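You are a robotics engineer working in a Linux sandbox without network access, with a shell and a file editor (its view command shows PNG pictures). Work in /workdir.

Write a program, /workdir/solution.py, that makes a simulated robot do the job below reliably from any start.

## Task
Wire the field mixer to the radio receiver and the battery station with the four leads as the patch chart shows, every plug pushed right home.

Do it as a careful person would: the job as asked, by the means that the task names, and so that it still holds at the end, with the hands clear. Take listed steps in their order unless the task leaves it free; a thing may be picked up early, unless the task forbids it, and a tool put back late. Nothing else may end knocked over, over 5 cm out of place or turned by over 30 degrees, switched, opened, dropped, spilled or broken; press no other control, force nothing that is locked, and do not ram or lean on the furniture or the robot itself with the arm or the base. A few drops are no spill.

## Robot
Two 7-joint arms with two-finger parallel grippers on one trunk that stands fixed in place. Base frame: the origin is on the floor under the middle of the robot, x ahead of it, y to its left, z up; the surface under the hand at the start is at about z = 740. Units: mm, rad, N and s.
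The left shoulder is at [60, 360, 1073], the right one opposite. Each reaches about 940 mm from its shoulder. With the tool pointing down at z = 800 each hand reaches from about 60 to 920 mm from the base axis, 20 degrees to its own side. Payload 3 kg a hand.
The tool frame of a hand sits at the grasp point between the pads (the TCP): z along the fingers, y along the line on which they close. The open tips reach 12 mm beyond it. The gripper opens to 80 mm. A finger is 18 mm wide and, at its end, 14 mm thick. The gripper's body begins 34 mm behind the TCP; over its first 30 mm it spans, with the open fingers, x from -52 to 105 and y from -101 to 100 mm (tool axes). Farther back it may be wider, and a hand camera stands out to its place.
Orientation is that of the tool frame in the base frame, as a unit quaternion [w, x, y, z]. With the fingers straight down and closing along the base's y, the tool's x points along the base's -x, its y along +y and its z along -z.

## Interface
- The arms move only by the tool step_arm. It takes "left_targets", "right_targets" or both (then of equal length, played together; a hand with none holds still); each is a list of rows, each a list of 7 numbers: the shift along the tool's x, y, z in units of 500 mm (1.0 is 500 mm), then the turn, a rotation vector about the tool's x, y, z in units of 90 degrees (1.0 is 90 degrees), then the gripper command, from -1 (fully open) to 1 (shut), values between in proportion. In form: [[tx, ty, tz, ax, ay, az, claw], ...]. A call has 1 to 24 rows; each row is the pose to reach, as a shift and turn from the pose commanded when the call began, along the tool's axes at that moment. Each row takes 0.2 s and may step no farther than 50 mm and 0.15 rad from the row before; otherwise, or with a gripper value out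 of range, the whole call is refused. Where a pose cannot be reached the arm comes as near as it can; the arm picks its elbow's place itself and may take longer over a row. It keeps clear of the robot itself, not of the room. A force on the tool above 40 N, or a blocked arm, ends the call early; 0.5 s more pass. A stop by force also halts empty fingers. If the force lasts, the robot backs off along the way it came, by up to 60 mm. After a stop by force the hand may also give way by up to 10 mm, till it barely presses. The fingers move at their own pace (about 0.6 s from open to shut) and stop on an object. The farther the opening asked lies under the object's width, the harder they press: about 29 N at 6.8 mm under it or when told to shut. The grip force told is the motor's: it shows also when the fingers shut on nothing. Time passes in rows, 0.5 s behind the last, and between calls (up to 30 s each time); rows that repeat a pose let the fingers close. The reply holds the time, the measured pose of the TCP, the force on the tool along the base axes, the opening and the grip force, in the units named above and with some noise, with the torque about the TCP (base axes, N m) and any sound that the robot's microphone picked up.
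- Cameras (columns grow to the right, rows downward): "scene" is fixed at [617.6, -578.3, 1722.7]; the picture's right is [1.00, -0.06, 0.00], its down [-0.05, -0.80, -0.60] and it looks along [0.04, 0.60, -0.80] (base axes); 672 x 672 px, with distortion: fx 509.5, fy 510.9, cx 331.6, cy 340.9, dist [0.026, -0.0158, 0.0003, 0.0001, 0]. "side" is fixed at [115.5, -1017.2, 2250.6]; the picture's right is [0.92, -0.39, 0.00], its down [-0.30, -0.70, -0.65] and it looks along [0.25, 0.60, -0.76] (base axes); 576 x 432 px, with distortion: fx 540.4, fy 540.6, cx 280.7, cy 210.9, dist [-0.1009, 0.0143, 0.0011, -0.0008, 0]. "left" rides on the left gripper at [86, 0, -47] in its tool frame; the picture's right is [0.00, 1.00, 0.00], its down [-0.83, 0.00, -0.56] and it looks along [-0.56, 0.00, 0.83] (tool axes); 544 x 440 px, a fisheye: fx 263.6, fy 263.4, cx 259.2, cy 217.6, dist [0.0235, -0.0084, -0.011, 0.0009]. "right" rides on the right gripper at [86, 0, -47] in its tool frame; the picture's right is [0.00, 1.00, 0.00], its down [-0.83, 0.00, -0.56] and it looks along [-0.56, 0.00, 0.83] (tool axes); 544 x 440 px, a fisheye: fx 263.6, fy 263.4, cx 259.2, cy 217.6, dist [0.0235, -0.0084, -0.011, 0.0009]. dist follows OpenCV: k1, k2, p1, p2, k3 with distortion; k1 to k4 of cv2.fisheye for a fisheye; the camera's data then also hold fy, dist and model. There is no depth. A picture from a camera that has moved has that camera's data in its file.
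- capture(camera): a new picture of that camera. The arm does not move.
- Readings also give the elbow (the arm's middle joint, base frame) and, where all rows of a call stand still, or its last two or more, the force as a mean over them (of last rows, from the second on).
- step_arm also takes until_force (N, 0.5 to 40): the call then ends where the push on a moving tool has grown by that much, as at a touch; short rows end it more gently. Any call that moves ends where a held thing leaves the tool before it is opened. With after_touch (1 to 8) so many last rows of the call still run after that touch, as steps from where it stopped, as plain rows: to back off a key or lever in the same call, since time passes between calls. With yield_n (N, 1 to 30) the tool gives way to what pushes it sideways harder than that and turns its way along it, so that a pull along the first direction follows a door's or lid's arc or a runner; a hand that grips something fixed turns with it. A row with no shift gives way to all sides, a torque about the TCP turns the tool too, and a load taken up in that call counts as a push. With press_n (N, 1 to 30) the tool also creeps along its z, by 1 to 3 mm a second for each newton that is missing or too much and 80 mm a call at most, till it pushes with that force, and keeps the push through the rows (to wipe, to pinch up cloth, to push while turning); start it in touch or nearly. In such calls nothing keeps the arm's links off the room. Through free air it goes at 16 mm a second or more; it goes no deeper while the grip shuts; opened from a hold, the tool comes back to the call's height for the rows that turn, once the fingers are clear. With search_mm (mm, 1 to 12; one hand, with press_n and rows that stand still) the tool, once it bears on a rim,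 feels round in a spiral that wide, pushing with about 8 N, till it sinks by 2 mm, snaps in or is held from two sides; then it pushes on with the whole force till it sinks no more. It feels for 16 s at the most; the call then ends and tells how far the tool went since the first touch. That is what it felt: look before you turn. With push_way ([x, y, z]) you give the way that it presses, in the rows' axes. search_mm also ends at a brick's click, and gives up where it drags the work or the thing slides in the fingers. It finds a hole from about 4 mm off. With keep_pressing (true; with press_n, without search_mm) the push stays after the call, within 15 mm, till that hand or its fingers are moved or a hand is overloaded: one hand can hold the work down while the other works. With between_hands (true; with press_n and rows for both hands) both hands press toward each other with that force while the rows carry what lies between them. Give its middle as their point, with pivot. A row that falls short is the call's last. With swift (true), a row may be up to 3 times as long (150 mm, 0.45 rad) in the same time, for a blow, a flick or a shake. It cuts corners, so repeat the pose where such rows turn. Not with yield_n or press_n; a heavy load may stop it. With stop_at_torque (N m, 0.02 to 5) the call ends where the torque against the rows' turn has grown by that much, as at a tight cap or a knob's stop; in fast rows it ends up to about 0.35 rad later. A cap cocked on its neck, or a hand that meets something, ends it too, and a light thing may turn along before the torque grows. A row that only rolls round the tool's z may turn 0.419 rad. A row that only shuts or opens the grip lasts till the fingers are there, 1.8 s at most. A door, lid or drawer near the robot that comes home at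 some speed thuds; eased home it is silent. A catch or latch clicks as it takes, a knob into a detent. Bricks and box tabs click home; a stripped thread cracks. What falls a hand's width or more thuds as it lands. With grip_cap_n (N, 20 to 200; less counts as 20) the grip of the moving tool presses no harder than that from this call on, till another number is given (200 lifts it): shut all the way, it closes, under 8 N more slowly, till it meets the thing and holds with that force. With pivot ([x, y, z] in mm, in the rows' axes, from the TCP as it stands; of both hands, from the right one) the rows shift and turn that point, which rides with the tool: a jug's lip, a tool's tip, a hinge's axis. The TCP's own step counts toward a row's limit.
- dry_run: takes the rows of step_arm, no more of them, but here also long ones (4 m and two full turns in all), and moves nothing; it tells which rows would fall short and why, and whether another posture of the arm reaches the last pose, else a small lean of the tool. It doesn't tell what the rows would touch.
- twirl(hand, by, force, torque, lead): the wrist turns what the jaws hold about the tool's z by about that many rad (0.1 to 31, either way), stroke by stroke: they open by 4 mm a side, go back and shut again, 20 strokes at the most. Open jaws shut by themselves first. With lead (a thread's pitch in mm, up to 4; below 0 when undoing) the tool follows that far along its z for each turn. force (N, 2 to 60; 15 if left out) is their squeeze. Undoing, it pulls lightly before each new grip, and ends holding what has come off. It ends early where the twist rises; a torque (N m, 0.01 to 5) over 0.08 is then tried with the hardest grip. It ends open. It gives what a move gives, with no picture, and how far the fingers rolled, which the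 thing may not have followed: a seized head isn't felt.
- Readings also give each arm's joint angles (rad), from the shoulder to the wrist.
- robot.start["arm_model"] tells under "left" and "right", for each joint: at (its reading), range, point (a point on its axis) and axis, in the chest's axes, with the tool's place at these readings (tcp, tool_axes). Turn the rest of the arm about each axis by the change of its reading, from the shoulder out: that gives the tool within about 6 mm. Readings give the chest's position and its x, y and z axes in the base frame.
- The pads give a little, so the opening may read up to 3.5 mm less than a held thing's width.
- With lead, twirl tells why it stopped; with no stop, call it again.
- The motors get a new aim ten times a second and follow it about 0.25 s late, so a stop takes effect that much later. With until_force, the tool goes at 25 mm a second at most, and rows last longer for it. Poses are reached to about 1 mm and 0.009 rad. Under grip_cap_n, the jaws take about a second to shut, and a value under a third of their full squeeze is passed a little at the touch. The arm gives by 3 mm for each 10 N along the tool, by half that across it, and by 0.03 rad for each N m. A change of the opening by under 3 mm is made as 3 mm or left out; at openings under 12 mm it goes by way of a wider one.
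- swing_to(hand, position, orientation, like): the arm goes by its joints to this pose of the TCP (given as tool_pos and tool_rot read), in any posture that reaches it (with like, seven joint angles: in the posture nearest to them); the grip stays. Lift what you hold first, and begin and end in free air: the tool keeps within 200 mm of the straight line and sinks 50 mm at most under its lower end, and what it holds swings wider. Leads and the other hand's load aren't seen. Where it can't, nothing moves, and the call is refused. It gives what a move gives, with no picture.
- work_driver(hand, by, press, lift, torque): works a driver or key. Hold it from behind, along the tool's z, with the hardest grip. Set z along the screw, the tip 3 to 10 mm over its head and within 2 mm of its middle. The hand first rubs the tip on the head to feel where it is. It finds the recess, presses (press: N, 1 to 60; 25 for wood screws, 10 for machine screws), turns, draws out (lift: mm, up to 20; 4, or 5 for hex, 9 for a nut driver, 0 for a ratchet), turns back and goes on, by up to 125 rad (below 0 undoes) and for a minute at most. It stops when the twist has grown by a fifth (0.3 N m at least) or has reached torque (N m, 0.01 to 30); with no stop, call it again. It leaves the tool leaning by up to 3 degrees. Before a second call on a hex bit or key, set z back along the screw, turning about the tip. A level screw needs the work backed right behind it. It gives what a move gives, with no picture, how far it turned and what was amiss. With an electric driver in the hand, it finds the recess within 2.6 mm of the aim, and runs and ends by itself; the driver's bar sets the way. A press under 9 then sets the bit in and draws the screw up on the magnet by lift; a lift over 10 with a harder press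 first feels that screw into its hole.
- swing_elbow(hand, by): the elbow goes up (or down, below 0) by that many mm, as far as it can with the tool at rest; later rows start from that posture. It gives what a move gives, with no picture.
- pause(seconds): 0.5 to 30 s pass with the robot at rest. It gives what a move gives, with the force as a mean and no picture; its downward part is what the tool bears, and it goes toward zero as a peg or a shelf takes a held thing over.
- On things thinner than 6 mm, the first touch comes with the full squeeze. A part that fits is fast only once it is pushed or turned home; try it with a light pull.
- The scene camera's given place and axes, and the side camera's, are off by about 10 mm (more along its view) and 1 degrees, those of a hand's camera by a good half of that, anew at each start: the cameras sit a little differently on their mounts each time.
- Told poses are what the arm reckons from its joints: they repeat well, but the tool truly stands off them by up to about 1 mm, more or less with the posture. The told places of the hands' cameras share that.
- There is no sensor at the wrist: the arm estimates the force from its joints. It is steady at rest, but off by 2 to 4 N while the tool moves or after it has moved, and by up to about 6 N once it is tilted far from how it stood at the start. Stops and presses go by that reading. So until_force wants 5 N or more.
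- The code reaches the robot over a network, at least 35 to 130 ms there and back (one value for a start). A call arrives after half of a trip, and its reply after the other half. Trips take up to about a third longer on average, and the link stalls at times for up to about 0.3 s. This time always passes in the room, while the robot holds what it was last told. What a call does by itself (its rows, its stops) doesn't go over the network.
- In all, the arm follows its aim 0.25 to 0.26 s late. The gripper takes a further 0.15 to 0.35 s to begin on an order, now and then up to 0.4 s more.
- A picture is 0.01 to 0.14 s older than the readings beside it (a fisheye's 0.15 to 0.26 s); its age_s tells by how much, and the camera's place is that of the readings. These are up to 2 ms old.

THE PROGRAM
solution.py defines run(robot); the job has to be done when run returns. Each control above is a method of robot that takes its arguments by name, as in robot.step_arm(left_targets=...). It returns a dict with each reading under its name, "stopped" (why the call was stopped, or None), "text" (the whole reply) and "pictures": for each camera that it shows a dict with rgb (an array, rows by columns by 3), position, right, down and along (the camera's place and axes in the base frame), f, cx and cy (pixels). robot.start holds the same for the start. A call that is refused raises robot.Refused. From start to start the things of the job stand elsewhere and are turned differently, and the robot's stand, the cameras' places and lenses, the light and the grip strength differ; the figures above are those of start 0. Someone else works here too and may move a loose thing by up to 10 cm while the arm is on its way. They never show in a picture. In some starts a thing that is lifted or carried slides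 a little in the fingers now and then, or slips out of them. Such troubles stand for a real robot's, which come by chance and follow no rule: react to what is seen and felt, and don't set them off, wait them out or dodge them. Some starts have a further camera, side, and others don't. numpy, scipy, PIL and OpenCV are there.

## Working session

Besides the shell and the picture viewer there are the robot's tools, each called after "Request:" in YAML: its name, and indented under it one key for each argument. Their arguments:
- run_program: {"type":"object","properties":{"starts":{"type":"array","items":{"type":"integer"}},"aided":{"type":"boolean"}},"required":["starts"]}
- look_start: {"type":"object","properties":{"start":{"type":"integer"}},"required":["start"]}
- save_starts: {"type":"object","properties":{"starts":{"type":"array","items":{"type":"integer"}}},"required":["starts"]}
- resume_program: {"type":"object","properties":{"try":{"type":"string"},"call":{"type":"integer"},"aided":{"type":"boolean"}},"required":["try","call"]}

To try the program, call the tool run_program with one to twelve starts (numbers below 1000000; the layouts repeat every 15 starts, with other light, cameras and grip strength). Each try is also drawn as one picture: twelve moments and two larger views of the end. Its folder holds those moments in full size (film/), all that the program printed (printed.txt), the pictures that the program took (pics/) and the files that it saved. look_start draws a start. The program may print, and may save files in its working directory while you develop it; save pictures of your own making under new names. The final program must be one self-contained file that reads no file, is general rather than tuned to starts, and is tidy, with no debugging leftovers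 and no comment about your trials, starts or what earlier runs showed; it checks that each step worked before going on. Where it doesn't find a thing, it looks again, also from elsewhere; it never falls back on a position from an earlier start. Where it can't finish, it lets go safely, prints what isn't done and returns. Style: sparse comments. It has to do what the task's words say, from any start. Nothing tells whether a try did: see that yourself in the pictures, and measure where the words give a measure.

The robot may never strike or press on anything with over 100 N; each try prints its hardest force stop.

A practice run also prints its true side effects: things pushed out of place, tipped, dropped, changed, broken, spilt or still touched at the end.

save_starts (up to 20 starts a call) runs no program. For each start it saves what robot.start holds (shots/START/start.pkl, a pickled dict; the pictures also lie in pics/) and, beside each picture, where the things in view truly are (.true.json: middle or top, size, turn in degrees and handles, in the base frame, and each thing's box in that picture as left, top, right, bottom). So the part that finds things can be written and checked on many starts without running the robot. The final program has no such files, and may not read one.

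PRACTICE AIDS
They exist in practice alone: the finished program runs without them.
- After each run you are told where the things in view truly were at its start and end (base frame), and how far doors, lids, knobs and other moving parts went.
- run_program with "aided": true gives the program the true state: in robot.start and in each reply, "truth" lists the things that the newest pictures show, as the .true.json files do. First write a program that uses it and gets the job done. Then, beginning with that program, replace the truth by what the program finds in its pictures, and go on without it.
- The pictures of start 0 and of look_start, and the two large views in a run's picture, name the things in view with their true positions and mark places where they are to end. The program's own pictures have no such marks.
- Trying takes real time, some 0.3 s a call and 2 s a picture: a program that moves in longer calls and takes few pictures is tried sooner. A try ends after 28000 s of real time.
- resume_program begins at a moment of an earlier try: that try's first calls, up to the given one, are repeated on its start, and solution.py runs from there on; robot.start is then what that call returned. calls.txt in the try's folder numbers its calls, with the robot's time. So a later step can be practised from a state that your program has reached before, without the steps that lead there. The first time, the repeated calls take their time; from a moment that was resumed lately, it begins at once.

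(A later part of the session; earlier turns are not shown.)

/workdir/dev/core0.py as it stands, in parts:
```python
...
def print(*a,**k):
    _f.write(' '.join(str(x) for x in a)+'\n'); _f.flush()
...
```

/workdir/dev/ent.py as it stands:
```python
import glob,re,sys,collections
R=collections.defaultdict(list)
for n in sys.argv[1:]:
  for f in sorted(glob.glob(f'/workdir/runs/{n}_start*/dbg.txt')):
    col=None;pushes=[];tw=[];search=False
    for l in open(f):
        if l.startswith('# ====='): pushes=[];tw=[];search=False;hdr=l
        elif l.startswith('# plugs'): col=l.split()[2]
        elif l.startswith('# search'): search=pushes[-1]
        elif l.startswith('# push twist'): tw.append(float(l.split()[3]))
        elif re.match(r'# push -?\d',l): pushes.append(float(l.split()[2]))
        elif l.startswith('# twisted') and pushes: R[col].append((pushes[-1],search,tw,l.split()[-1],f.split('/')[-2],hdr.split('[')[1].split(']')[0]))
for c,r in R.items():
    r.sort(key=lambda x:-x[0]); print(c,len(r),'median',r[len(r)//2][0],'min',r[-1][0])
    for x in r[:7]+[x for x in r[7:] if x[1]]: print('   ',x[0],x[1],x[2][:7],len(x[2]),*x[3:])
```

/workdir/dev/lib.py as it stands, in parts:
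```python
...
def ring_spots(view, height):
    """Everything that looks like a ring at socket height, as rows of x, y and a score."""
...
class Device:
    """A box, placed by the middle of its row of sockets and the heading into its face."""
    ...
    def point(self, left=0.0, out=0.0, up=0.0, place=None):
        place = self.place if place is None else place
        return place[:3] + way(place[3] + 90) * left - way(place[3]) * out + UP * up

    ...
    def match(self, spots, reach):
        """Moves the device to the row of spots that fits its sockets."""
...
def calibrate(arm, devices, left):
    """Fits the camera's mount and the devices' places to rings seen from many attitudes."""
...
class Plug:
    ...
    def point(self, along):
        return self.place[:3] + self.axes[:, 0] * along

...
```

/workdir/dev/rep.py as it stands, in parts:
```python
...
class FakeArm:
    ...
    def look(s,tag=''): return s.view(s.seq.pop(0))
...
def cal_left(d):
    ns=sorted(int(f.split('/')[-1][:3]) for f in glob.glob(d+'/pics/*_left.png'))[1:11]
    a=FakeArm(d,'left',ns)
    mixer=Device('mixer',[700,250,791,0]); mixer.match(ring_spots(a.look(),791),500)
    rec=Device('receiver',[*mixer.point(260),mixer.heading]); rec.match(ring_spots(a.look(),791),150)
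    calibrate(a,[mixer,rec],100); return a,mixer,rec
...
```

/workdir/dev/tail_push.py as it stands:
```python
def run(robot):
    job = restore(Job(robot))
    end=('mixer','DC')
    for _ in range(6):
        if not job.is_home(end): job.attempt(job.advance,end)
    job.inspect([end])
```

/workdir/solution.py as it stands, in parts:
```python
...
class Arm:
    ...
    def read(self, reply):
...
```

Request:
run_program:
  starts: [177007,24004,122012,199014,35009,33003,30000,5061,4057,2031,232003,243012]

```text
start 177007: the program ran to its end; ended at 879 s after 520 calls; force stops 0; side effects: none; picture: runs/047_start177007/film.png
truly, at the start (base frame, mm): red lead middle [640.0, 894.0, 743.0]; red plug middle [693.0, 773.0, 747.0], turned 31.0 degrees; red plug middle [729.0, 795.0, 747.0], turned 31.0 degrees; blue lead middle [487.0, 882.0, 743.0]; blue plug middle [488.0, 749.0, 747.0], turned 8.0 degrees; blue plug middle [530.0, 756.0, 747.0], turned 8.0 degrees; yellow lead middle [863.0, -340.0, 743.0]; yellow plug middle [816.0, -225.0, 746.0], turned -166.0 degrees; yellow plug middle [857.0, -216.0, 746.0], turned -166.0 degrees; white lead middle [719.0, -339.0, 743.0]; white plug middle [672.0, -225.0, 746.0], turned -167.0 degrees; white plug middle [713.0, -216.0, 746.0], turned -167.0 degrees; battery station middle [768.0, -5.0, 797.0], turned -89.0 degrees; work board middle [678.0, 243.0, 745.0], turned -89.0 degrees; radio receiver middle [758.0, 500.0, 826.0], turned -89.0 degrees; field mixer middle [763.0, 245.0, 793.0], turned -89.0 degrees
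truly, at the end (base frame, mm): red lead middle [591.0, 437.0, 778.0]; red plug middle [706.0, 540.0, 791.0], turned 97.0 degrees; red plug middle [709.0, 344.0, 791.0], turned 91.0 degrees; blue lead middle [595.0, 361.0, 769.0]; blue plug middle [707.0, 470.0, 791.0], turned 97.0 degrees; blue plug middle [711.0, 264.0, 791.0], turned 87.0 degrees; yellow lead middle [600.0, 106.0, 776.0]; yellow plug middle [708.0, 29.0, 791.0], turned 85.0 degrees; yellow plug middle [704.0, 184.0, 791.0], turned 91.0 degrees; white lead middle [608.0, 73.0, 780.0]; white plug middle [707.0, -41.0, 791.0], turned -87.0 degrees; white plug middle [703.0, 144.0, 791.0], turned 90.0 degrees; radio receiver middle [760.0, 501.0, 826.0], turned -89.0 degrees
Setback: the white plug has slid in the fingers.

start 24004: the program ran to its end; ended at 828 s after 486 calls; force stops 0; side effects: none; picture: runs/047_start24004/film.png
truly, at the start (base frame, mm): red lead middle [701.0, 829.0, 743.0]; red plug middle [689.0, 697.0, 747.0], turned 2.0 degrees; red plug middle [731.0, 700.0, 747.0], turned 2.0 degrees; blue lead middle [449.0, 703.0, 743.0]; blue plug middle [436.0, 571.0, 747.0], turned 2.0 degrees; blue plug middle [478.0, 574.0, 747.0], turned 2.0 degrees; yellow lead middle [772.0, -414.0, 743.0]; yellow plug middle [751.0, -291.0, 746.0], turned -179.0 degrees; yellow plug middle [793.0, -291.0, 746.0], turned -179.0 degrees; white lead middle [668.0, -407.0, 743.0]; white plug middle [642.0, -287.0, 746.0], turned -177.0 degrees; white plug middle [684.0, -286.0, 746.0], turned -177.0 degrees; battery station middle [771.0, -46.0, 797.0], turned -89.0 degrees; work board middle [682.0, 203.0, 745.0], turned -89.0 degrees; field mixer middle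 [767.0, 204.0, 793.0], turned -89.0 degrees
truly, at the end (base frame, mm): red lead middle [597.0, 394.0, 776.0]; red plug middle [714.0, 302.0, 791.0], turned 92.0 degrees; blue lead middle [597.0, 326.0, 769.0]; blue plug middle [716.0, 222.0, 791.0], turned -88.0 degrees; blue plug middle [712.0, 429.0, 791.0], turned 97.0 degrees; yellow lead middle [600.0, 67.0, 778.0]; yellow plug middle [711.0, -11.0, 791.0], turned 89.0 degrees; yellow plug middle [711.0, 142.0, 791.0], turned 92.0 degrees; white lead middle [611.0, 32.0, 781.0]; white plug middle [710.0, -81.0, 791.0], turned 73.0 degrees; white plug middle [710.0, 102.0, 791.0], turned 91.0 degrees; radio receiver middle [766.0, 460.0, 826.0], turned -90.0 degrees

start 122012: the program ran to its end; ended at 896 s after 519 calls; force stops 1, the hardest at 40 N; side effects: none; picture: runs/047_start122012/film.png
truly, at the start (base frame, mm): red lead middle [636.0, 837.0, 743.0]; red plug middle [700.0, 721.0, 747.0], turned 36.0 degrees; red plug middle [733.0, 747.0, 747.0], turned 37.0 degrees; blue lead middle [530.0, 876.0, 743.0]; blue plug middle [525.0, 743.0, 747.0], turned 5.0 degrees; blue plug middle [566.0, 748.0, 747.0], turned 5.0 degrees; yellow lead middle [859.0, -322.0, 743.0]; yellow plug middle [851.0, -198.0, 746.0], turned 175.0 degrees; yellow plug middle [893.0, -202.0, 746.0], turned 175.0 degrees; white lead middle [722.0, -330.0, 743.0]; white plug middle [689.0, -212.0, 746.0], turned -173.0 degrees; white plug middle [730.0, -207.0, 746.0], turned -173.0 degrees; battery station middle [745.0, 11.0, 797.0], turned -90.0 degrees; field mixer middle [745.0, 261.0, 793.0], turned -90.0 degrees; work board middle [660.0, 261.0, 745.0], turned -90.0 degrees
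truly, at the end (base frame, mm): red lead middle [578.0, 456.0, 781.0]; red plug middle [694.0, 362.0, 791.0], turned 90.0 degrees; blue lead middle [581.0, 381.0, 770.0]; blue plug middle [694.0, 487.0, 791.0], turned 101.0 degrees; blue plug middle [694.0, 282.0, 791.0], turned 89.0 degrees; yellow lead middle [581.0, 124.0, 776.0]; yellow plug middle [685.0, 46.0, 791.0], turned 88.0 degrees; yellow plug middle [685.0, 201.0, 791.0], turned 90.0 degrees; white lead middle [584.0, 71.0, 777.0]; white plug middle [683.0, -23.0, 791.0], turned 26.0 degrees; white plug middle [683.0, 161.0, 791.0], turned 90.0 degrees; radio receiver middle [749.0, 517.0, 826.0], turned -91.0 degrees
Setback: the left hand was stopped: stopped in row 4 (left hand): the held thing left the tool; the commanded pose is now the measured one.

start 199014: the program ran to its end; ended at 904 s after 513 calls; force stops 0; side effects: none; picture: runs/047_start199014/film.png
truly, at the start (base frame, mm): red lead middle [663.0, 826.0, 743.0]; red plug middle [705.0, 700.0, 747.0], turned 26.0 degrees; red plug middle [743.0, 720.0, 747.0], turned 26.0 degrees; blue lead middle [525.0, 723.0, 743.0]; blue plug middle [498.0, 593.0, 747.0], turned -4.0 degrees; blue plug middle [540.0, 591.0, 747.0], turned -4.0 degrees; yellow lead middle [829.0, -404.0, 743.0]; yellow plug middle [841.0, -280.0, 746.0], turned 166.0 degrees; yellow plug middle [882.0, -291.0, 746.0], turned 166.0 degrees; white lead middle [759.0, -357.0, 743.0]; white plug middle [759.0, -234.0, 746.0], turned 171.0 degrees; white plug middle [801.0, -241.0, 746.0], turned 171.0 degrees; battery station middle [822.0, -18.0, 797.0], turned -89.0 degrees; radio receiver middle [814.0, 487.0, 826.0], turned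 -89.0 degrees; work board middle [733.0, 231.0, 745.0], turned -89.0 degrees
truly, at the end (base frame, mm): red lead middle [658.0, 427.0, 770.0]; red plug middle [762.0, 526.0, 791.0], turned -89.0 degrees; red plug middle [765.0, 332.0, 791.0], turned 90.0 degrees; blue lead middle [648.0, 355.0, 768.0]; blue plug middle [766.0, 252.0, 791.0], turned -90.0 degrees; blue plug middle [763.0, 456.0, 791.0], turned 103.0 degrees; yellow lead middle [655.0, 94.0, 777.0]; yellow plug middle [762.0, 17.0, 791.0], turned 88.0 degrees; yellow plug middle [760.0, 171.0, 791.0], turned 91.0 degrees; white lead middle [660.0, 60.0, 780.0]; white plug middle [761.0, -53.0, 791.0], turned 69.0 degrees; white plug middle [758.0, 132.0, 791.0], turned 90.0 degrees
Setback: the red plug has slid in the fingers.

start 35009: the program ran to its end; ended at 854 s after 488 calls; force stops 0; side effects: none; picture: runs/047_start35009/film.png
truly, at the start (base frame, mm): red lead middle [717.0, 829.0, 743.0]; red plug middle [699.0, 697.0, 747.0], turned 0.0 degrees; red plug middle [741.0, 699.0, 747.0], turned 0.0 degrees; blue lead middle [455.0, 866.0, 743.0]; blue plug middle [420.0, 738.0, 747.0], turned -8.0 degrees; blue plug middle [462.0, 733.0, 747.0], turned -8.0 degrees; yellow lead middle [847.0, -331.0, 743.0]; yellow plug middle [813.0, -211.0, 746.0], turned -173.0 degrees; yellow plug middle [855.0, -207.0, 746.0], turned -173.0 degrees; white lead middle [730.0, -357.0, 743.0]; white plug middle [727.0, -234.0, 746.0], turned 172.0 degrees; white plug middle [769.0, -240.0, 746.0], turned 172.0 degrees
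truly, at the end (base frame, mm): red lead middle [566.0, 439.0, 780.0]; red plug middle [683.0, 538.0, 791.0], turned 95.0 degrees; red plug middle [682.0, 343.0, 791.0], turned 90.0 degrees; blue lead middle [569.0, 363.0, 770.0]; blue plug middle [683.0, 468.0, 791.0], turned 95.0 degrees; blue plug middle [681.0, 263.0, 791.0], turned 89.0 degrees; yellow lead middle [567.0, 108.0, 776.0]; yellow plug middle [672.0, 29.0, 791.0], turned 86.0 degrees; yellow plug middle [673.0, 183.0, 791.0], turned 90.0 degrees; white lead middle [571.0, 74.0, 780.0]; white plug middle [669.0, -41.0, 791.0], turned -85.0 degrees; white plug middle [671.0, 144.0, 791.0], turned 89.0 degrees; radio receiver middle [737.0, 498.0, 826.0], turned -90.0 degrees

start 33003: the program ran to its end; ended at 859 s after 486 calls; force stops 0; side effects: none; picture: runs/047_start33003/film.png
truly, at the start (base frame, mm): red lead middle [637.0, 915.0, 743.0]; red plug middle [624.0, 783.0, 747.0], turned 2.0 degrees; red plug middle [666.0, 786.0, 747.0], turned 2.0 degrees; blue lead middle [489.0, 828.0, 743.0]; blue plug middle [428.0, 710.0, 747.0], turned -20.0 degrees; blue plug middle [468.0, 697.0, 747.0], turned -20.0 degrees; yellow lead middle [786.0, -275.0, 745.0]; yellow plug middle [836.0, -161.0, 746.0], turned 146.0 degrees; yellow plug middle [870.0, -185.0, 746.0], turned 147.0 degrees; white lead middle [776.0, -301.0, 744.0]; white plug middle [690.0, -211.0, 746.0], turned -147.0 degrees; white plug middle [728.0, -189.0, 746.0], turned -55.0 degrees; battery station middle [754.0, 33.0, 797.0], turned -91.0 degrees; field mixer middle [758.0, 283.0, 793.0], turned -91.0 degrees; work board middle [673.0, 284.0, 745.0], turned -91.0 degrees; radio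 receiver middle [762.0, 538.0, 826.0], turned -91.0 degrees
truly, at the end (base frame, mm): red lead middle [594.0, 480.0, 780.0]; red plug middle [713.0, 578.0, 791.0], turned 95.0 degrees; red plug middle [709.0, 384.0, 791.0], turned 89.0 degrees; blue lead middle [597.0, 404.0, 770.0]; blue plug middle [712.0, 509.0, 791.0], turned 94.0 degrees; blue plug middle [707.0, 304.0, 791.0], turned 89.0 degrees; yellow lead middle [592.0, 148.0, 776.0]; yellow plug middle [696.0, 69.0, 791.0], turned 84.0 degrees; yellow plug middle [698.0, 224.0, 791.0], turned 89.0 degrees; white lead middle [593.0, 95.0, 777.0]; white plug middle [693.0, -1.0, 791.0], turned 80.0 degrees; white plug middle [695.0, 184.0, 791.0], turned 90.0 degrees; radio receiver middle [766.0, 538.0, 826.0], turned -91.0 degrees
truly, parts that move: lens case lid turns from 0 (shut) to 100 (open) degrees: 100 at the start, 100 to 100 on the way, 100 at the end

start 30000: the program ran to its end; ended at 901 s after 518 calls; force stops 0; side effects: none; picture: runs/047_start30000/film.png
truly, at the start (base frame, mm): red lead middle [612.0, 847.0, 743.0]; red plug middle [650.0, 720.0, 747.0], turned 24.0 degrees; red plug middle [688.0, 738.0, 747.0], turned 24.0 degrees; blue lead middle [483.0, 786.0, 743.0]; blue plug middle [537.0, 665.0, 747.0], turned 32.0 degrees; blue plug middle [572.0, 688.0, 747.0], turned 32.0 degrees; yellow lead middle [851.0, -386.0, 743.0]; yellow plug middle [849.0, -261.0, 746.0], turned 173.0 degrees; yellow plug middle [891.0, -267.0, 746.0], turned 173.0 degrees; white lead middle [644.0, -414.0, 743.0]; white plug middle [671.0, -294.0, 746.0], turned 158.0 degrees; white plug middle [709.0, -310.0, 746.0], turned 158.0 degrees; battery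 station middle [741.0, -38.0, 797.0], turned -88.0 degrees; radio receiver middle [722.0, 466.0, 826.0], turned -88.0 degrees; work board middle [647.0, 208.0, 745.0], turned -88.0 degrees; field mixer middle [732.0, 211.0, 793.0], turned -88.0 degrees
truly, at the end (base frame, mm): red lead middle [568.0, 403.0, 769.0]; red plug middle [670.0, 504.0, 791.0], turned -88.0 degrees; red plug middle [676.0, 309.0, 791.0], turned 93.0 degrees; blue lead middle [563.0, 324.0, 770.0]; blue plug middle [672.0, 435.0, 791.0], turned 97.0 degrees; blue plug middle [679.0, 229.0, 791.0], turned 91.0 degrees; yellow lead middle [582.0, 97.0, 786.0]; yellow plug middle [680.0, -6.0, 791.0], turned -78.0 degrees; yellow plug middle [674.0, 149.0, 791.0], turned 92.0 degrees; white lead middle [579.0, 40.0, 767.0]; white plug middle [680.0, -75.0, 791.0], turned -70.0 degrees; white plug middle [673.0, 109.0, 791.0], turned 91.0 degrees; radio receiver middle [725.0, 466.0, 826.0], turned -88.0 degrees
Setback: the red plug has slid in the fingers.

start 5061: the program ran to its end; ended at 834 s after 493 calls; force stops 0; side effects: none; picture: runs/047_start5061/film.png
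truly, at the start (base frame, mm): red lead middle [683.0, 863.0, 743.0]; red plug middle [692.0, 736.0, 747.0], turned 11.0 degrees; red plug middle [733.0, 736.0, 747.0], turned 17.0 degrees; blue lead middle [619.0, 870.0, 743.0]; blue plug middle [602.0, 738.0, 747.0], turned 0.0 degrees; blue plug middle [644.0, 740.0, 747.0], turned 2.0 degrees; yellow lead middle [823.0, -394.0, 743.0]; yellow plug middle [864.0, -276.0, 746.0], turned 153.0 degrees; yellow plug middle [901.0, -297.0, 746.0], turned 153.0 degrees; white lead middle [660.0, -417.0, 743.0]; white plug middle [658.0, -294.0, 746.0], turned 172.0 degrees; white plug middle [699.0, -301.0, 746.0], turned 172.0 degrees; battery station middle [730.0, -24.0, 797.0], turned -89.0 degrees; field mixer middle [727.0, 226.0, 793.0], turned -89.0 degrees
truly, at the end (base frame, mm): red lead middle [557.0, 418.0, 780.0]; red plug middle [673.0, 520.0, 791.0], turned 93.0 degrees; red plug middle [675.0, 325.0, 791.0], turned 91.0 degrees; blue lead middle [562.0, 342.0, 770.0]; blue plug middle [674.0, 450.0, 791.0], turned 96.0 degrees; blue plug middle [675.0, 245.0, 791.0], turned 90.0 degrees; yellow lead middle [558.0, 90.0, 778.0]; yellow plug middle [670.0, 10.0, 791.0], turned 89.0 degrees; yellow plug middle [668.0, 165.0, 791.0], turned 91.0 degrees; white lead middle [562.0, 35.0, 777.0]; white plug middle [669.0, -60.0, 791.0], turned 83.0 degrees; white plug middle [667.0, 125.0, 791.0], turned 92.0 degrees; radio receiver middle [728.0, 481.0, 826.0], turned -90.0 degrees

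start 4057: the program ran to its end; ended at 851 s after 486 calls; force stops 0; side effects: none; picture: runs/047_start4057/film.png
truly, at the start (base frame, mm): red lead middle [640.0, 894.0, 743.0]; red plug middle [693.0, 773.0, 747.0], turned 31.0 degrees; red plug middle [729.0, 795.0, 747.0], turned 31.0 degrees; blue lead middle [487.0, 882.0, 743.0]; blue plug middle [488.0, 749.0, 747.0], turned 8.0 degrees; blue plug middle [530.0, 756.0, 747.0], turned 8.0 degrees; yellow lead middle [863.0, -340.0, 743.0]; yellow plug middle [816.0, -225.0, 746.0], turned -166.0 degrees; yellow plug middle [857.0, -216.0, 746.0], turned -166.0 degrees; white lead middle [719.0, -339.0, 743.0]; white plug middle [672.0, -225.0, 746.0], turned -167.0 degrees; white plug middle [713.0, -216.0, 746.0], turned -167.0 degrees; battery station middle [768.0, -5.0, 797.0], turned -89.0 degrees
truly, at the end (base frame, mm): red lead middle [591.0, 436.0, 780.0]; red plug middle [706.0, 539.0, 791.0], turned 93.0 degrees; red plug middle [710.0, 344.0, 791.0], turned 91.0 degrees; blue lead middle [597.0, 360.0, 770.0]; blue plug middle [707.0, 469.0, 791.0], turned 108.0 degrees; blue plug middle [711.0, 264.0, 791.0], turned 91.0 degrees; yellow lead middle [601.0, 105.0, 776.0]; yellow plug middle [708.0, 28.0, 791.0], turned 90.0 degrees; yellow plug middle [705.0, 184.0, 791.0], turned 91.0 degrees; white lead middle [607.0, 71.0, 781.0]; white plug middle [708.0, -42.0, 791.0], turned -82.0 degrees; white plug middle [703.0, 144.0, 791.0], turned 90.0 degrees; radio receiver middle [761.0, 500.0, 826.0], turned -89.0 degrees

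start 2031: the program ran to its end; ended at 934 s after 529 calls; force stops 0; side effects: none; picture: runs/047_start2031/film.png
truly, at the start (base frame, mm): red lead middle [683.0, 864.0, 743.0]; red plug middle [692.0, 737.0, 747.0], turned 11.0 degrees; red plug middle [733.0, 736.0, 747.0], turned 17.0 degrees; blue lead middle [619.0, 870.0, 743.0]; blue plug middle [602.0, 738.0, 747.0], turned 0.0 degrees; blue plug middle [644.0, 740.0, 747.0], turned 2.0 degrees; yellow lead middle [823.0, -394.0, 743.0]; yellow plug middle [864.0, -276.0, 746.0], turned 153.0 degrees; yellow plug middle [901.0, -296.0, 746.0], turned 153.0 degrees; white lead middle [660.0, -417.0, 743.0]; white plug middle [658.0, -294.0, 746.0], turned 172.0 degrees; white plug middle [699.0, -301.0, 746.0], turned 172.0 degrees; battery station middle [730.0, -24.0, 797.0], turned -89.0 degrees; work board middle [642.0, 225.0, 745.0], turned -89.0 degrees; radio receiver middle [724.0, 481.0, 826.0], turned -89.0 degrees; field mixer middle [727.0, 226.0, 793.0], turned -89.0 degrees
truly, at the end (base frame, mm): red lead middle [556.0, 418.0, 780.0]; red plug middle [673.0, 520.0, 791.0], turned 95.0 degrees; red plug middle [674.0, 326.0, 791.0], turned 87.0 degrees; blue lead middle [561.0, 343.0, 770.0]; blue plug middle [674.0, 450.0, 791.0], turned 105.0 degrees; blue plug middle [675.0, 246.0, 791.0], turned 90.0 degrees; yellow lead middle [566.0, 111.0, 781.0]; yellow plug middle [670.0, 11.0, 791.0], turned -89.0 degrees; yellow plug middle [668.0, 166.0, 791.0], turned 90.0 degrees; white lead middle [558.0, 31.0, 768.0]; white plug middle [666.0, 125.0, 791.0], turned -87.0 degrees; white plug middle [668.0, -59.0, 791.0], turned 54.0 degrees; radio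 receiver middle [727.0, 481.0, 826.0], turned -89.0 degrees
Setback: the white plug has slid in the fingers.

start 232003: the program ran to its end; ended at 818 s after 478 calls; force stops 0; side effects: none; picture: runs/047_start232003/film.png
truly, at the start (base frame, mm): red lead middle [697.0, 894.0, 743.0]; red plug middle [705.0, 761.0, 747.0], turned 11.0 degrees; red plug middle [746.0, 770.0, 747.0], turned 11.0 degrees; blue lead middle [505.0, 904.0, 743.0]; blue plug middle [548.0, 778.0, 747.0], turned 26.0 degrees; blue plug middle [585.0, 798.0, 747.0], turned 27.0 degrees; yellow lead middle [798.0, -332.0, 743.0]; yellow plug middle [782.0, -208.0, 746.0], turned 179.0 degrees; yellow plug middle [824.0, -210.0, 746.0], turned 179.0 degrees; white lead middle [702.0, -361.0, 743.0]; white plug middle [686.0, -239.0, 746.0], turned 178.0 degrees; white plug middle [728.0, -241.0, 746.0], turned 178.0 degrees; camera middle [-30.0, 770.0, 924.0], turned 10.0 degrees
truly, at the end (base frame, mm): red lead middle [583.0, 463.0, 780.0]; red plug middle [696.0, 569.0, 791.0], turned 95.0 degrees; red plug middle [704.0, 374.0, 791.0], turned 92.0 degrees; blue lead middle [591.0, 388.0, 770.0]; blue plug middle [699.0, 499.0, 791.0], turned 102.0 degrees; blue plug middle [707.0, 294.0, 791.0], turned 92.0 degrees; yellow lead middle [601.0, 131.0, 776.0]; yellow plug middle [710.0, 59.0, 791.0], turned 91.0 degrees; yellow plug middle [703.0, 213.0, 791.0], turned 93.0 degrees; white lead middle [607.0, 78.0, 777.0]; white plug middle [710.0, -11.0, 791.0], turned 51.0 degrees; white plug middle [702.0, 173.0, 791.0], turned 93.0 degrees; radio receiver middle [752.0, 531.0, 826.0], turned -88.0 degrees

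start 243012: the program ran to its end; ended at 866 s after 498 calls; force stops 0; side effects: none; picture: runs/047_start243012/film.png
truly, at the start (base frame, mm): red lead middle [686.0, 911.0, 743.0]; red plug middle [712.0, 781.0, 747.0], turned 18.0 degrees; red plug middle [751.0, 795.0, 747.0], turned 19.0 degrees; blue lead middle [520.0, 888.0, 743.0]; blue plug middle [506.0, 756.0, 747.0], turned 2.0 degrees; blue plug middle [548.0, 758.0, 747.0], turned 2.0 degrees; yellow lead middle [710.0, -303.0, 744.0]; yellow plug middle [763.0, -177.0, 746.0], turned 150.0 degrees; yellow plug middle [804.0, -233.0, 746.0], turned 172.0 degrees; white lead middle [696.0, -296.0, 745.0]; white plug middle [665.0, -178.0, 746.0], turned -173.0 degrees; white plug middle [702.0, -174.0, 746.0], turned -134.0 degrees; work board middle [646.0, 291.0, 745.0], turned -91.0 degrees; radio receiver middle [736.0, 544.0, 826.0], turned -91.0 degrees; battery station middle [726.0, 39.0, 797.0], turned -91.0 degrees; field mixer middle [731.0, 289.0, 793.0], turned -91.0 degrees
truly, at the end (base frame, mm): red lead middle [567.0, 487.0, 781.0]; red plug middle [686.0, 586.0, 791.0], turned 91.0 degrees; red plug middle [681.0, 390.0, 791.0], turned 89.0 degrees; blue lead middle [570.0, 411.0, 770.0]; blue plug middle [684.0, 516.0, 791.0], turned 94.0 degrees; blue plug middle [680.0, 310.0, 791.0], turned 88.0 degrees; yellow lead middle [563.0, 155.0, 776.0]; yellow plug middle [667.0, 75.0, 791.0], turned 84.0 degrees; yellow plug middle [670.0, 230.0, 791.0], turned 89.0 degrees; white lead middle [564.0, 103.0, 777.0]; white plug middle [664.0, 6.0, 791.0], turned 85.0 degrees; white plug middle [667.0, 190.0, 791.0], turned 90.0 degrees; radio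 receiver middle [739.0, 544.0, 826.0], turned -91.0 degrees
```

```bash
cd /workdir; for d in runs/047_start*; do echo "$d $(grep '^# gap' $d/dbg.txt | tail -8 | awk '{printf "%s%.1f/%.2f/%.2f ", substr($3,1,1),$4,$6,$8}') | snaps $(grep -c 'twisted.*True' $d/dbg.txt) silent $(grep -c 'twisted.*False' $d/dbg.txt) search $(grep -c '^# search' $d/dbg.txt) $(grep -c 'Not done' $d/printed.txt)"; done; grep -h '^# gap' runs/047_start*/dbg.txt | awk '{c=$3; if(!(c in mn)||$8<mn[c])mn[c]=$8; if(!(c in g0)||$4<g0[c])g0[c]=$4; if(!(c in g1)||$4>g1[c])g1[c]=$4} END{for(c in mn)print c,"min contrast",mn[c],"gap",g0[c],g1[c]}'; python dev/ent.py 047 | cut -c1-150 | awk '/median/{c=0} c++<4'
```

```text
runs/047_start122012 r0.1/0.97/0.70 b0.3/1.00/1.00 r0.2/1.00/0.82 b0.3/0.97/1.12 y0.8/0.97/0.48 w0.3/0.88/0.59 y0.3/0.94/0.66 w0.2/0.85/0.67  | snaps 8 silent 0 search 0 0
runs/047_start177007 r0.1/0.97/0.75 b0.3/0.94/1.03 r0.4/1.00/0.74 b0.5/0.97/1.18 y1.0/0.91/0.38 w-0.5/0.74/0.58 y0.1/0.94/0.57 w-0.3/0.82/0.71  | snaps 8 silent 0 search 0 0
runs/047_start199014 r-0.1/1.00/0.89 b-0.0/0.97/1.20 r-0.1/1.00/0.88 b0.2/0.91/1.24 y0.1/0.91/0.42 w-0.6/0.88/0.60 y0.2/0.82/0.65 w-0.2/0.88/0.87  | snaps 8 silent 0 search 0 0
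runs/047_start2031 r-0.0/0.88/0.80 b0.2/0.97/1.15 r0.6/1.00/0.83 b0.4/1.00/1.16 y0.3/0.88/0.52 w0.3/0.85/0.69 y0.4/0.94/0.63 w-0.0/0.82/0.76  | snaps 8 silent 0 search 0 0
runs/047_start232003 r-0.1/1.00/0.86 b0.0/1.00/1.26 r0.2/0.97/0.86 b0.2/0.97/1.16 y0.2/0.91/0.47 w0.3/0.94/0.66 y0.1/0.94/0.62 w-0.1/0.85/0.79  | snaps 8 silent 0 search 0 0
runs/047_start24004 r-0.0/1.00/0.76 b-0.1/1.00/1.16 r-0.0/1.00/0.77 b-0.1/1.00/1.16 y0.3/0.94/0.46 w-0.4/0.94/0.63 y0.3/0.88/0.56 w0.1/0.88/0.69  | snaps 8 silent 0 search 0 0
runs/047_start243012 r0.0/1.00/0.77 b0.0/0.91/1.20 r0.4/1.00/0.99 b0.2/0.94/1.20 y0.5/0.91/0.51 w0.2/0.94/0.56 y0.0/0.94/0.83 w0.3/0.88/0.74  | snaps 8 silent 0 search 0 0
runs/047_start30000 r-0.0/1.00/0.77 b0.0/1.00/1.14 r0.3/1.00/0.80 b0.3/0.97/1.33 y-0.1/0.94/0.46 w0.1/1.00/0.61 y0.4/0.88/0.74 w-0.1/0.79/0.80  | snaps 8 silent 0 search 0 0
runs/047_start33003 r0.0/1.00/0.70 b0.1/1.00/0.98 r0.1/0.97/0.73 b0.2/0.97/1.11 y0.4/0.94/0.37 w0.2/0.79/0.60 y0.4/0.91/0.65 w0.1/0.82/0.82  | snaps 8 silent 0 search 0 0
runs/047_start35009 r-0.1/1.00/0.90 b0.1/1.00/1.16 r-0.0/0.97/0.84 b0.3/0.94/1.18 y0.5/0.85/0.54 w-0.5/0.91/0.72 y0.1/0.94/0.65 w-0.4/0.71/0.83  | snaps 8 silent 0 search 0 0
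runs/047_start4057 r-0.1/1.00/0.78 b0.1/1.00/1.11 r-0.0/1.00/0.91 b0.3/0.97/1.15 y0.1/0.94/0.49 w-0.5/0.91/0.56 y0.0/0.91/0.56 w0.0/0.91/0.69  | snaps 8 silent 0 search 1 0
runs/047_start5061 r0.0/1.00/0.90 b0.1/1.00/1.26 r0.2/0.94/0.92 b0.1/1.00/1.32 y0.3/0.91/0.42 w-0.1/0.82/0.63 y0.2/0.88/0.61 w-0.2/0.85/0.81  | snaps 8 silent 0 search 1 0
red min contrast 0.70 gap -0.39 0.65
yellow min contrast 0.37 gap -0.23 1.23
white min contrast 0.44 gap -0.81 0.91
blue min contrast 0.85 gap -0.46 0.67
white 24 median 4.31 min 3.36
    7.23 False [5.65, 4.77, 3.79, 0.53, -0.61] 5 True 047_start4057 ('mixer', 'DC')
    6.1 False [5.36, 4.46, 3.66, 3.26, -0.59, -1.27] 6 True 047_start30000 ('mixer', 'DC')
    5.2 False [4.01, 2.4, -0.39, -1.59, -1.93] 5 True 047_start122012 ('station', 'DC')
yellow 24 median 5.51 min 4.54
    7.02 False [5.77, 5.37, 4.27, 3.59, 2.82, 1.82, -0.51] 9 True 047_start243012 ('mixer', 'TC')
    6.53 False [5.31, 4.61, 2.45, 0.46, 0.13] 5 True 047_start177007 ('station', 'TC')
    6.25 False [5.25, 4.58, 2.48, -0.02, -0.3] 5 True 047_start122012 ('mixer', 'TC')
blue 24 median 11.62 min 10.85
    13.3 False [11.8, 10.59, 9.7, 8.81, 6.19, 3.26, 0.54] 9 True 047_start177007 ('mixer', 'IN 3')
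    12.68 False [11.34, 10.27, 8.99, 8.28, 6.05, 3.26, 0.36] 9 True 047_start4057 ('mixer', 'IN 3')
    12.15 False [10.66, 9.88, 8.49, 5.74, 3.26, 0.88, -1.87] 9 True 047_start4057 ('receiver', 'B')
red 24 median 11.46 min 10.43
    11.91 False [10.64, 8.21, 5.82, 3.22, 0.89, -0.91, -1.69] 7 True 047_start24004 ('mixer', 'IN 1')
    11.81 False [10.51, 9.18, 8.01, 5.42, 3.19, 0.89, -1.49] 8 True 047_start2031 ('mixer', 'IN 1')
    11.81 False [10.63, 8.84, 8.16, 5.37, 2.56, 0.23, -2.18] 9 True 047_start33003 ('mixer', 'IN 1')
```

```bash
cd /workdir/dev; python build.py final; cp ../solution.py final_2.py; cd ..; wc -l solution.py; awk 'length>120{print FILENAME": "FNR" "length}' solution.py; grep -n "DBG\|log(\|outside\|fault\|truth\|open(\|pickle\|tag" solution.py; python - <<'E'
import ast,re,builtins
s=open('/workdir/solution.py').read(); t=ast.parse(s)
defs=[n.name for n in ast.walk(t) if isinstance(n,(ast.FunctionDef,ast.ClassDef))]
print('unused defs',[d for d in defs if len(re.findall(r'\b'+d+r'\b',s))<2 and d not in('run','__init__')])
consts=re.findall(r'\b[A-Z][A-Z_]{2,}\b',s); print('single consts',{c for c in consts if consts.count(c)<2})
names={n.id for n in ast.walk(t) if isinstance(n,ast.Name) and isinstance(n.ctx,ast.Load)}
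bound={n.id for n in ast.walk(t) if isinstance(n,ast.Name) and isinstance(n.ctx,ast.Store)}|set(defs)|{a.arg for a in ast.walk(t) if isinstance(a,ast.arg)}|{(a.asname or a.name) for n in ast.walk(t) if isinstance(n,(ast.Import,ast.ImportFrom)) for a in n.names}|{h.name for h in ast.walk(t) if isinstance(h,ast.ExceptHandler)}
print('unbound',names-bound-set(dir(builtins)))
for f in ast.walk(t):
    if isinstance(f,ast.FunctionDef):
        st={n.id for n in ast.walk(f) if isinstance(n,ast.Name) and isinstance(n.ctx,ast.Store)}|{a.arg for a in f.args.args}; ld={n.id for n in ast.walk(f) if isinstance(n,ast.Name) and isinstance(n.ctx,ast.Load)}
        if st-ld-{'_','self'}: print(f.name,st-ld-{'_','self'})
attrs=re.findall(r'\.(\w+)',s); print('attrs once',{n.attr for n in ast.walk(t) if isinstance(n,ast.Attribute) and isinstance(n.ctx,ast.Store) and attrs.count(n.attr)<2})
E
sed -n '/def insert/,/def inspect(self/p' solution.py
```

```text
1144 solution.py
unused defs []
single consts {'MORPH_CLOSE', 'TM_CCOEFF_NORMED'}
unbound set()
attrs once set()
    def insert(self, arm, end):
        device, pin = self.devices[end[0]], arm.held.kind.pin
        hole = self.find_hole(arm, end)
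        inward = way(device.heading)
        arm.go(arm.pose_for(hole - inward * (pin + 12), device.heading), step=20)
        arm.go(arm.pose_for(hole - inward * (pin + 4), device.heading), step=3, settle=2)
        arm.tare, arm.snapped = arm.force, False
        if not self.enter(arm, end, hole):
            arm.move(arm.pose, arm.pose, press_n=7, search_mm=4, push_way=(attitude(arm.pose).T @ inward).tolist())
            if not self.enter(arm, end, hole):
                raise Setback(f"the {arm.held.colour} plug missed its socket")
        self.gaps[end] = pin / 2
        deep = self.standing_out(arm, end, hole) < pin - 4.5
        self.work_home(arm, end, hole)
        self.leave(arm, end, arm.snapped or deep)

    def standing_out(self, arm, end, hole):
        return (hole - arm.holding().place[:3]) @ way(self.devices[end[0]].heading)

    def enter(self, arm, end, hole):
        """Pushes the held plug straight ahead till it meets something; tells whether its pin is in the hole."""
        heading, pin = self.devices[end[0]].heading, arm.held.kind.pin
        for _ in range(round(pin / 2) + 6):
            if arm.exerted() @ way(heading) > PUSH - 2 or self.standing_out(arm, end, hole) < 0.4 * pin:
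                break
            arm.press(heading, [0])
            self.check_grip(arm)
        return self.standing_out(arm, end, hole) < pin - 2.5

    def work_home(self, arm, end, hole):
        """Wiggles the gripped plug under a growing push till it snaps in, goes no deeper or turns the device."""
        device, start = self.devices[end[0]], arm.pose
        shoved = np.linalg.norm(device.point() - self.board.point(DEVICE_OFFSETS[device.name])) > 25
        heading, gaps, push = device.heading, [], PUSH + 1
        for _ in range(16):
            snapped = arm.snapped
            arm.press(heading, WIGGLE, PUSH if snapped or shoved else push)
            self.check_grip(arm)
            gaps.append(self.standing_out(arm, end, hole))
            force = arm.exerted() @ way(heading)
            if force > 6.5:
                push = min(push + 0.8, FIRM_PUSH)
            still = snapped or len(gaps) > 6 and gaps[-7] - gaps[-1] < 3.5 and gaps[-2] - gaps[-1] < 0.8
            veered = abs((arm.pose - start)[:3] @ way(heading + 90)) > 2.8
            if still and force > PUSH - 3 or veered or arm.stopped or gaps[-1] < -6:
                break
        self.snaps[end] += arm.snapped

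    def leave(self, arm, end, secure):
        """Lets go of a plug in its socket, or takes it out again if it may be jammed askew in the socket's mouth."""
        if not secure:
            self.draw_out(arm, end)
            raise Setback(f"the {arm.held.colour} plug would not go home")
        eased = arm.pose_for(arm.holding().point(0.5), self.devices[end[0]].heading)
        arm.play(arm.path(arm.aim, eased) + [eased])
        self.let_go(arm)

    def draw_out(self, arm, end):
        heading = self.devices[end[0]].heading
        self.gaps[end] = arm.held.kind.pin / 2
        for _ in range(22):
            if self.standing_out(arm, end, self.socket(end)) < arm.held.kind.pin + 4:
                arm.press(heading, WIGGLE, -PUSH)
                self.check_grip(arm)
        if not arm.move(shifted(arm.pose, way(heading) * -40), step=4, until_force=8):
            raise Setback(f"the {arm.held.colour} plug would not come out of its socket")
        del self.gaps[end]

    def take_hold(self, arm, end):
        """Grips a plug that droops out of its socket and sets it level."""
        colour, gap, heading = self.colour_of(end), self.gaps[end], self.devices[end[0]].heading
        front = self.socket(end, gap)
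        grasp = arm.pose_for(front, heading, held=Plug(colour, [GRIP_BACK, 0, -4, 0, 0]))
        arm.width = 26
        arm.go(shifted(grasp, -30 * attitude(grasp)[:, 2]), step=20, settle=1)
        arm.go(grasp, step=6, settle=2)
        arm.tare, arm.snapped = arm.force, False
        arm.grip(0)
        plug = Plug(colour, [*self.socket(end), heading, 14 / max(KINDS[colour].pin - gap, 3)])
        plug.place[:3] = plug.point(-gap)
        arm.held = plug.carried(arm.pose, IN_HAND)
        self.check_grip(arm)
        arm.play([arm.pose_for(front, heading)] * 3)

    def push_home(self, end):
        """Looks at a plug in its socket and, if it stands out, works it further in."""
        arm = self.arm_for(end)
        self.inspect([end])
        if end in self.gaps and not self.is_home(end):
            self.take_hold(arm, end)
            self.work_home(arm, end, self.socket(end))
            self.leave(arm, end, arm.snapped or arm.held.kind.pin > 20)

    def lay_afresh(self, end):
        """Draws a plug out of its socket again, to lift the lead's other plug out of an awkward place."""
        arm = self.arm_for(end)
        self.inspect([end])
        if end in self.gaps:
            self.take_hold(arm, end)
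            self.draw_out(arm, end)
            arm.go(self.panel_pose(end), step=20)
            self.spread(arm, end)
            self.insert(arm, end)

    def inspect(self, ends):
```

View /workdir/runs/047_start177007/film.png

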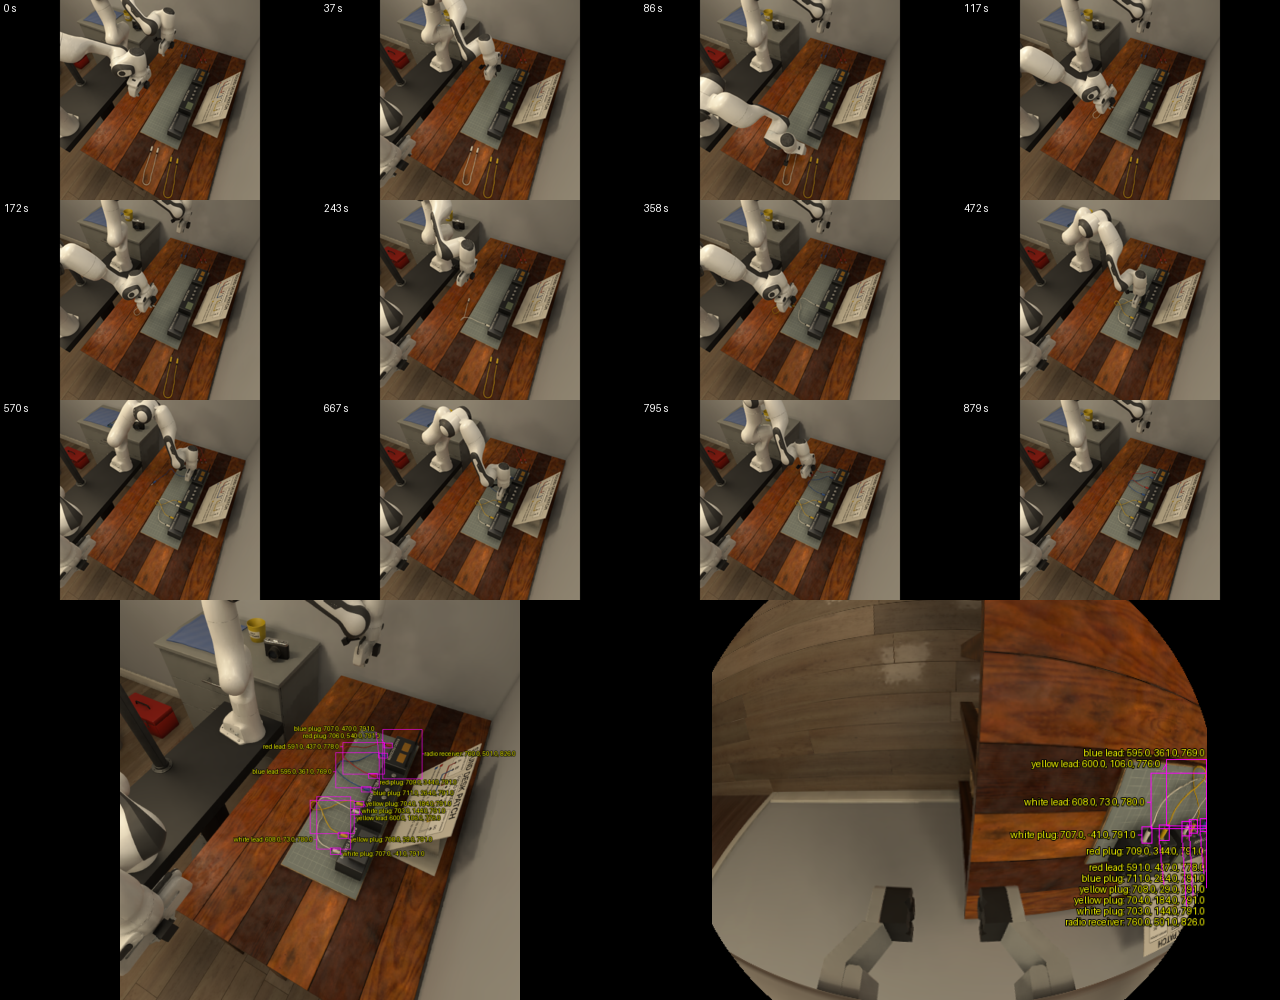

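```bash
cd /workdir/dev; cat > mkst2.py <<'E'
from rep import *
import collections
d='../runs/044_start177007'
a,mixer,rec=cal_left(d)
r=FakeArm(d,'right',[39,42,44,47,49,52,54,57,59])
st=Device('station',[*mixer.point(-250),mixer.heading]); st.match(ring_spots(r.look(),st.place[2]),150); calibrate(r,[st,Device('mixer',mixer.place)],20)
arm=lambda a:dict(mount=a.mount,told_mount=a.told_mount,white=a.white,aim=np.zeros(6),width=24,held=None)
wiring={'red':[('receiver','A'),('mixer','IN 1')],'blue':[('receiver','B'),('mixer','IN 3')],'yellow':[('mixer','TC'),('station','TC')],'white':[('mixer','DC'),('station','DC')]}
with open(d+'/state.pk','ab') as f:
    pickle.dump(dict(call=267,left=arm(a),right=arm(r),board=mixer.place.copy(),devices=dict(mixer=np.array([726.01,233.65,791.14,8.5]),receiver=rec.place,station=st.place),clues={},
      rest=dict(wiring=wiring,gaps={('station','DC'):0.,('mixer','DC'):2.4},snaps=collections.Counter({('station','DC'):1}),misses=collections.Counter(),turned=set(),setbacks=0)),f)
E
python mkst2.py; sed -i 's/range(6)/range(10)/' tail_push.py; sed -i "s/    job.inspect(\[end\])/    job.inspect_lead('white'); print(job.gaps)/" tail_push.py; python build.py debug 44:177007 267 tail_push.py
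```

```text
# cal left [39, 13] [ 0.08 -3.17 -4.97] [-0.03  0.02  0.23] [713.99 243.59 791.23   1.45 707.46 503.07 791.03   1.28] 0.15 0.62
# cal right [15, 28] [ 1.26 -2.18  5.9 ] [-0.14 -0.01  0.3 ] [719.1   -5.03 790.32   1.05 713.87 244.89 790.7    1.15] 0.07 0.45
```

Request:
resume_program:
  try: "044_start177007"
  call: 267

```text
start 177007: the program ran to its end; ended at 829 s after 204 calls; force stops 2, the hardest at 40 N; side effects: none; picture: runs/048_start177007/film.png
truly, at the start (base frame, mm): red lead middle [640.0, 894.0, 743.0]; red plug middle [693.0, 773.0, 747.0], turned 31.0 degrees; red plug middle [729.0, 795.0, 747.0], turned 31.0 degrees; blue lead middle [487.0, 882.0, 743.0]; blue plug middle [488.0, 749.0, 747.0], turned 8.0 degrees; blue plug middle [530.0, 756.0, 747.0], turned 8.0 degrees; yellow lead middle [863.0, -340.0, 743.0]; yellow plug middle [816.0, -225.0, 746.0], turned -166.0 degrees; yellow plug middle [857.0, -216.0, 746.0], turned -166.0 degrees; white lead middle [719.0, -339.0, 743.0]; white plug middle [672.0, -225.0, 746.0], turned -167.0 degrees; white plug middle [713.0, -216.0, 746.0], turned -167.0 degrees; battery station middle [768.0, -5.0, 797.0], turned -89.0 degrees; work board middle [678.0, 243.0, 745.0], turned -89.0 degrees; radio receiver middle [758.0, 500.0, 826.0], turned -89.0 degrees; field mixer middle [763.0, 245.0, 793.0], turned -89.0 degrees
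truly, at the end (base frame, mm): red lead middle [640.0, 894.0, 743.0]; red plug middle [693.0, 773.0, 747.0], turned 31.0 degrees; red plug middle [729.0, 795.0, 747.0], turned 31.0 degrees; blue lead middle [487.0, 882.0, 743.0]; blue plug middle [488.0, 749.0, 747.0], turned 8.0 degrees; blue plug middle [530.0, 756.0, 747.0], turned 8.0 degrees; yellow lead middle [863.0, -340.0, 743.0]; yellow plug middle [816.0, -225.0, 746.0], turned -166.0 degrees; yellow plug middle [857.0, -216.0, 746.0], turned -166.0 degrees; white lead middle [616.0, 62.0, 783.0]; white plug middle [710.0, -43.0, 791.0], turned -141.0 degrees; white plug middle [726.0, 133.0, 791.0], turned 100.0 degrees; battery station middle [773.0, -5.0, 797.0], turned -87.0 degrees; field mixer middle [775.0, 241.0, 793.0], turned -82.0 degrees; work board middle [681.0, 244.0, 745.0], turned -89.0 degrees; patch chart middle [955.0, 267.0, 873.0], turned -91.0 degrees
Setback: no loose white plug is in sight.
Setback: no loose white plug is in sight.
{('station', 'DC'): np.float64(-0.22755065161009524), ('mixer', 'DC'): np.float64(-0.28101422254079794)}
```

```bash
cd /workdir; cp dev/final_2.py solution.py; cut -c1-160 runs/048_start177007/dbg.txt | grep -v "^t \|# pic\|push \|# dev" | uniq -c
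```

```text
      1 # ===== advance [('mixer', 'DC')] call 267
      1 # gap white -9.79 share 0.41 contrast 0.03 true []
      1 # gap white -9.81 share 0.44 contrast 0.04 true []
      1 # ===== advance [('mixer', 'DC')] call 277
      9 # plugs white []
      1 # gap white -9.83 share 0.38 contrast 0.03 true []
      1 # gap white -9.98 share 0.41 contrast 0.02 true []
      1 # gap white -0.19 share 0.94 contrast 0.59 true []
      1 # SETBACK no loose white plug is in sight
      1 # ===== advance [('mixer', 'DC')] call 327
      9 # plugs white []
      1 # gap white -9.64 share 0.29 contrast 0.02 true []
      1 # gap white -10.09 share 0.47 contrast 0.04 true []
      1 # gap white -0.10 share 0.97 contrast 0.58 true []
      1 # SETBACK no loose white plug is in sight
      1 # ===== advance [('mixer', 'DC')] call 379
      1 # gap white -0.16 share 0.82 contrast 0.60 true []
      1 # levelled [0.1 0.8 0. ] []
      1 # laid [] [ 480.81  168.59 1240.23]
      1 # held [22.3   0.15 -2.88  0.04  1.55] share 0.94 rise 0.40 tilt -1.03 10.60 []
      1 # hole [722.35 -40.49 790.12] [-0.01  0.27  0.11] [721.53  -5.77 790.01   1.36]
      1 # twisted 6 -3.60 True
      1 # ===== advance [('mixer', 'DC')] call 424
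      1 # plugs white [(array([508., 239., 746.,  54.]), 1.01)]
      1 # plugs white [(array([510., 239., 746.,  56.]), 1.0)]
      1 # closer [508.89 237.23 746.23  55.24   0.  ] 0.97 False []
      1 # lower 1.04 [ 0.35  0.35  2.44  0.19 -0.15  0.15] [0.  0.3 1.7] 
      1 # held0 [21.46  0.   -8.54  0.    0.  ] 10.60 163.51
      1 # held [21.41  0.34 -9.03  0.07  4.49] share 0.88 rise 0.29 tilt 3.49 10.60 []
      1 # hole [740.83 136.12 790.98] [-0.    0.03 -0.11] [726.03 234.99 791.09   8.51]
      1 # twisted 4 -1.03 True
      1 # ===== advance [('mixer', 'DC')] call 461
      1 # gap white -0.26 share 0.88 contrast 0.47 true []
      1 # gap white -0.28 share 0.85 contrast 0.46 true []
      1 # gap white -0.23 share 1.00 contrast 0.61 true []
```

```bash
cd /workdir; cmp solution.py dev/final_2.py && echo same; python -c "
print([300000+k*11011+(k-(300000+k*11011))%15 for k in range(24)], [(300000+k*11011+(k-(300000+k*11011))%15)%15 for k in range(24)])"
```

```text
same
[300000, 311011, 322022, 333033, 344044, 355055, 366066, 377077, 388088, 399099, 410110, 421121, 432132, 443143, 454154, 465165, 476176, 487187, 498198, 509209, 520220, 531231, 542242, 553253] [0, 1, 2, 3, 4, 5, 6, 7, 8, 9, 10, 11, 12, 13, 14, 0, 1, 2, 3, 4, 5, 6, 7, 8]
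```

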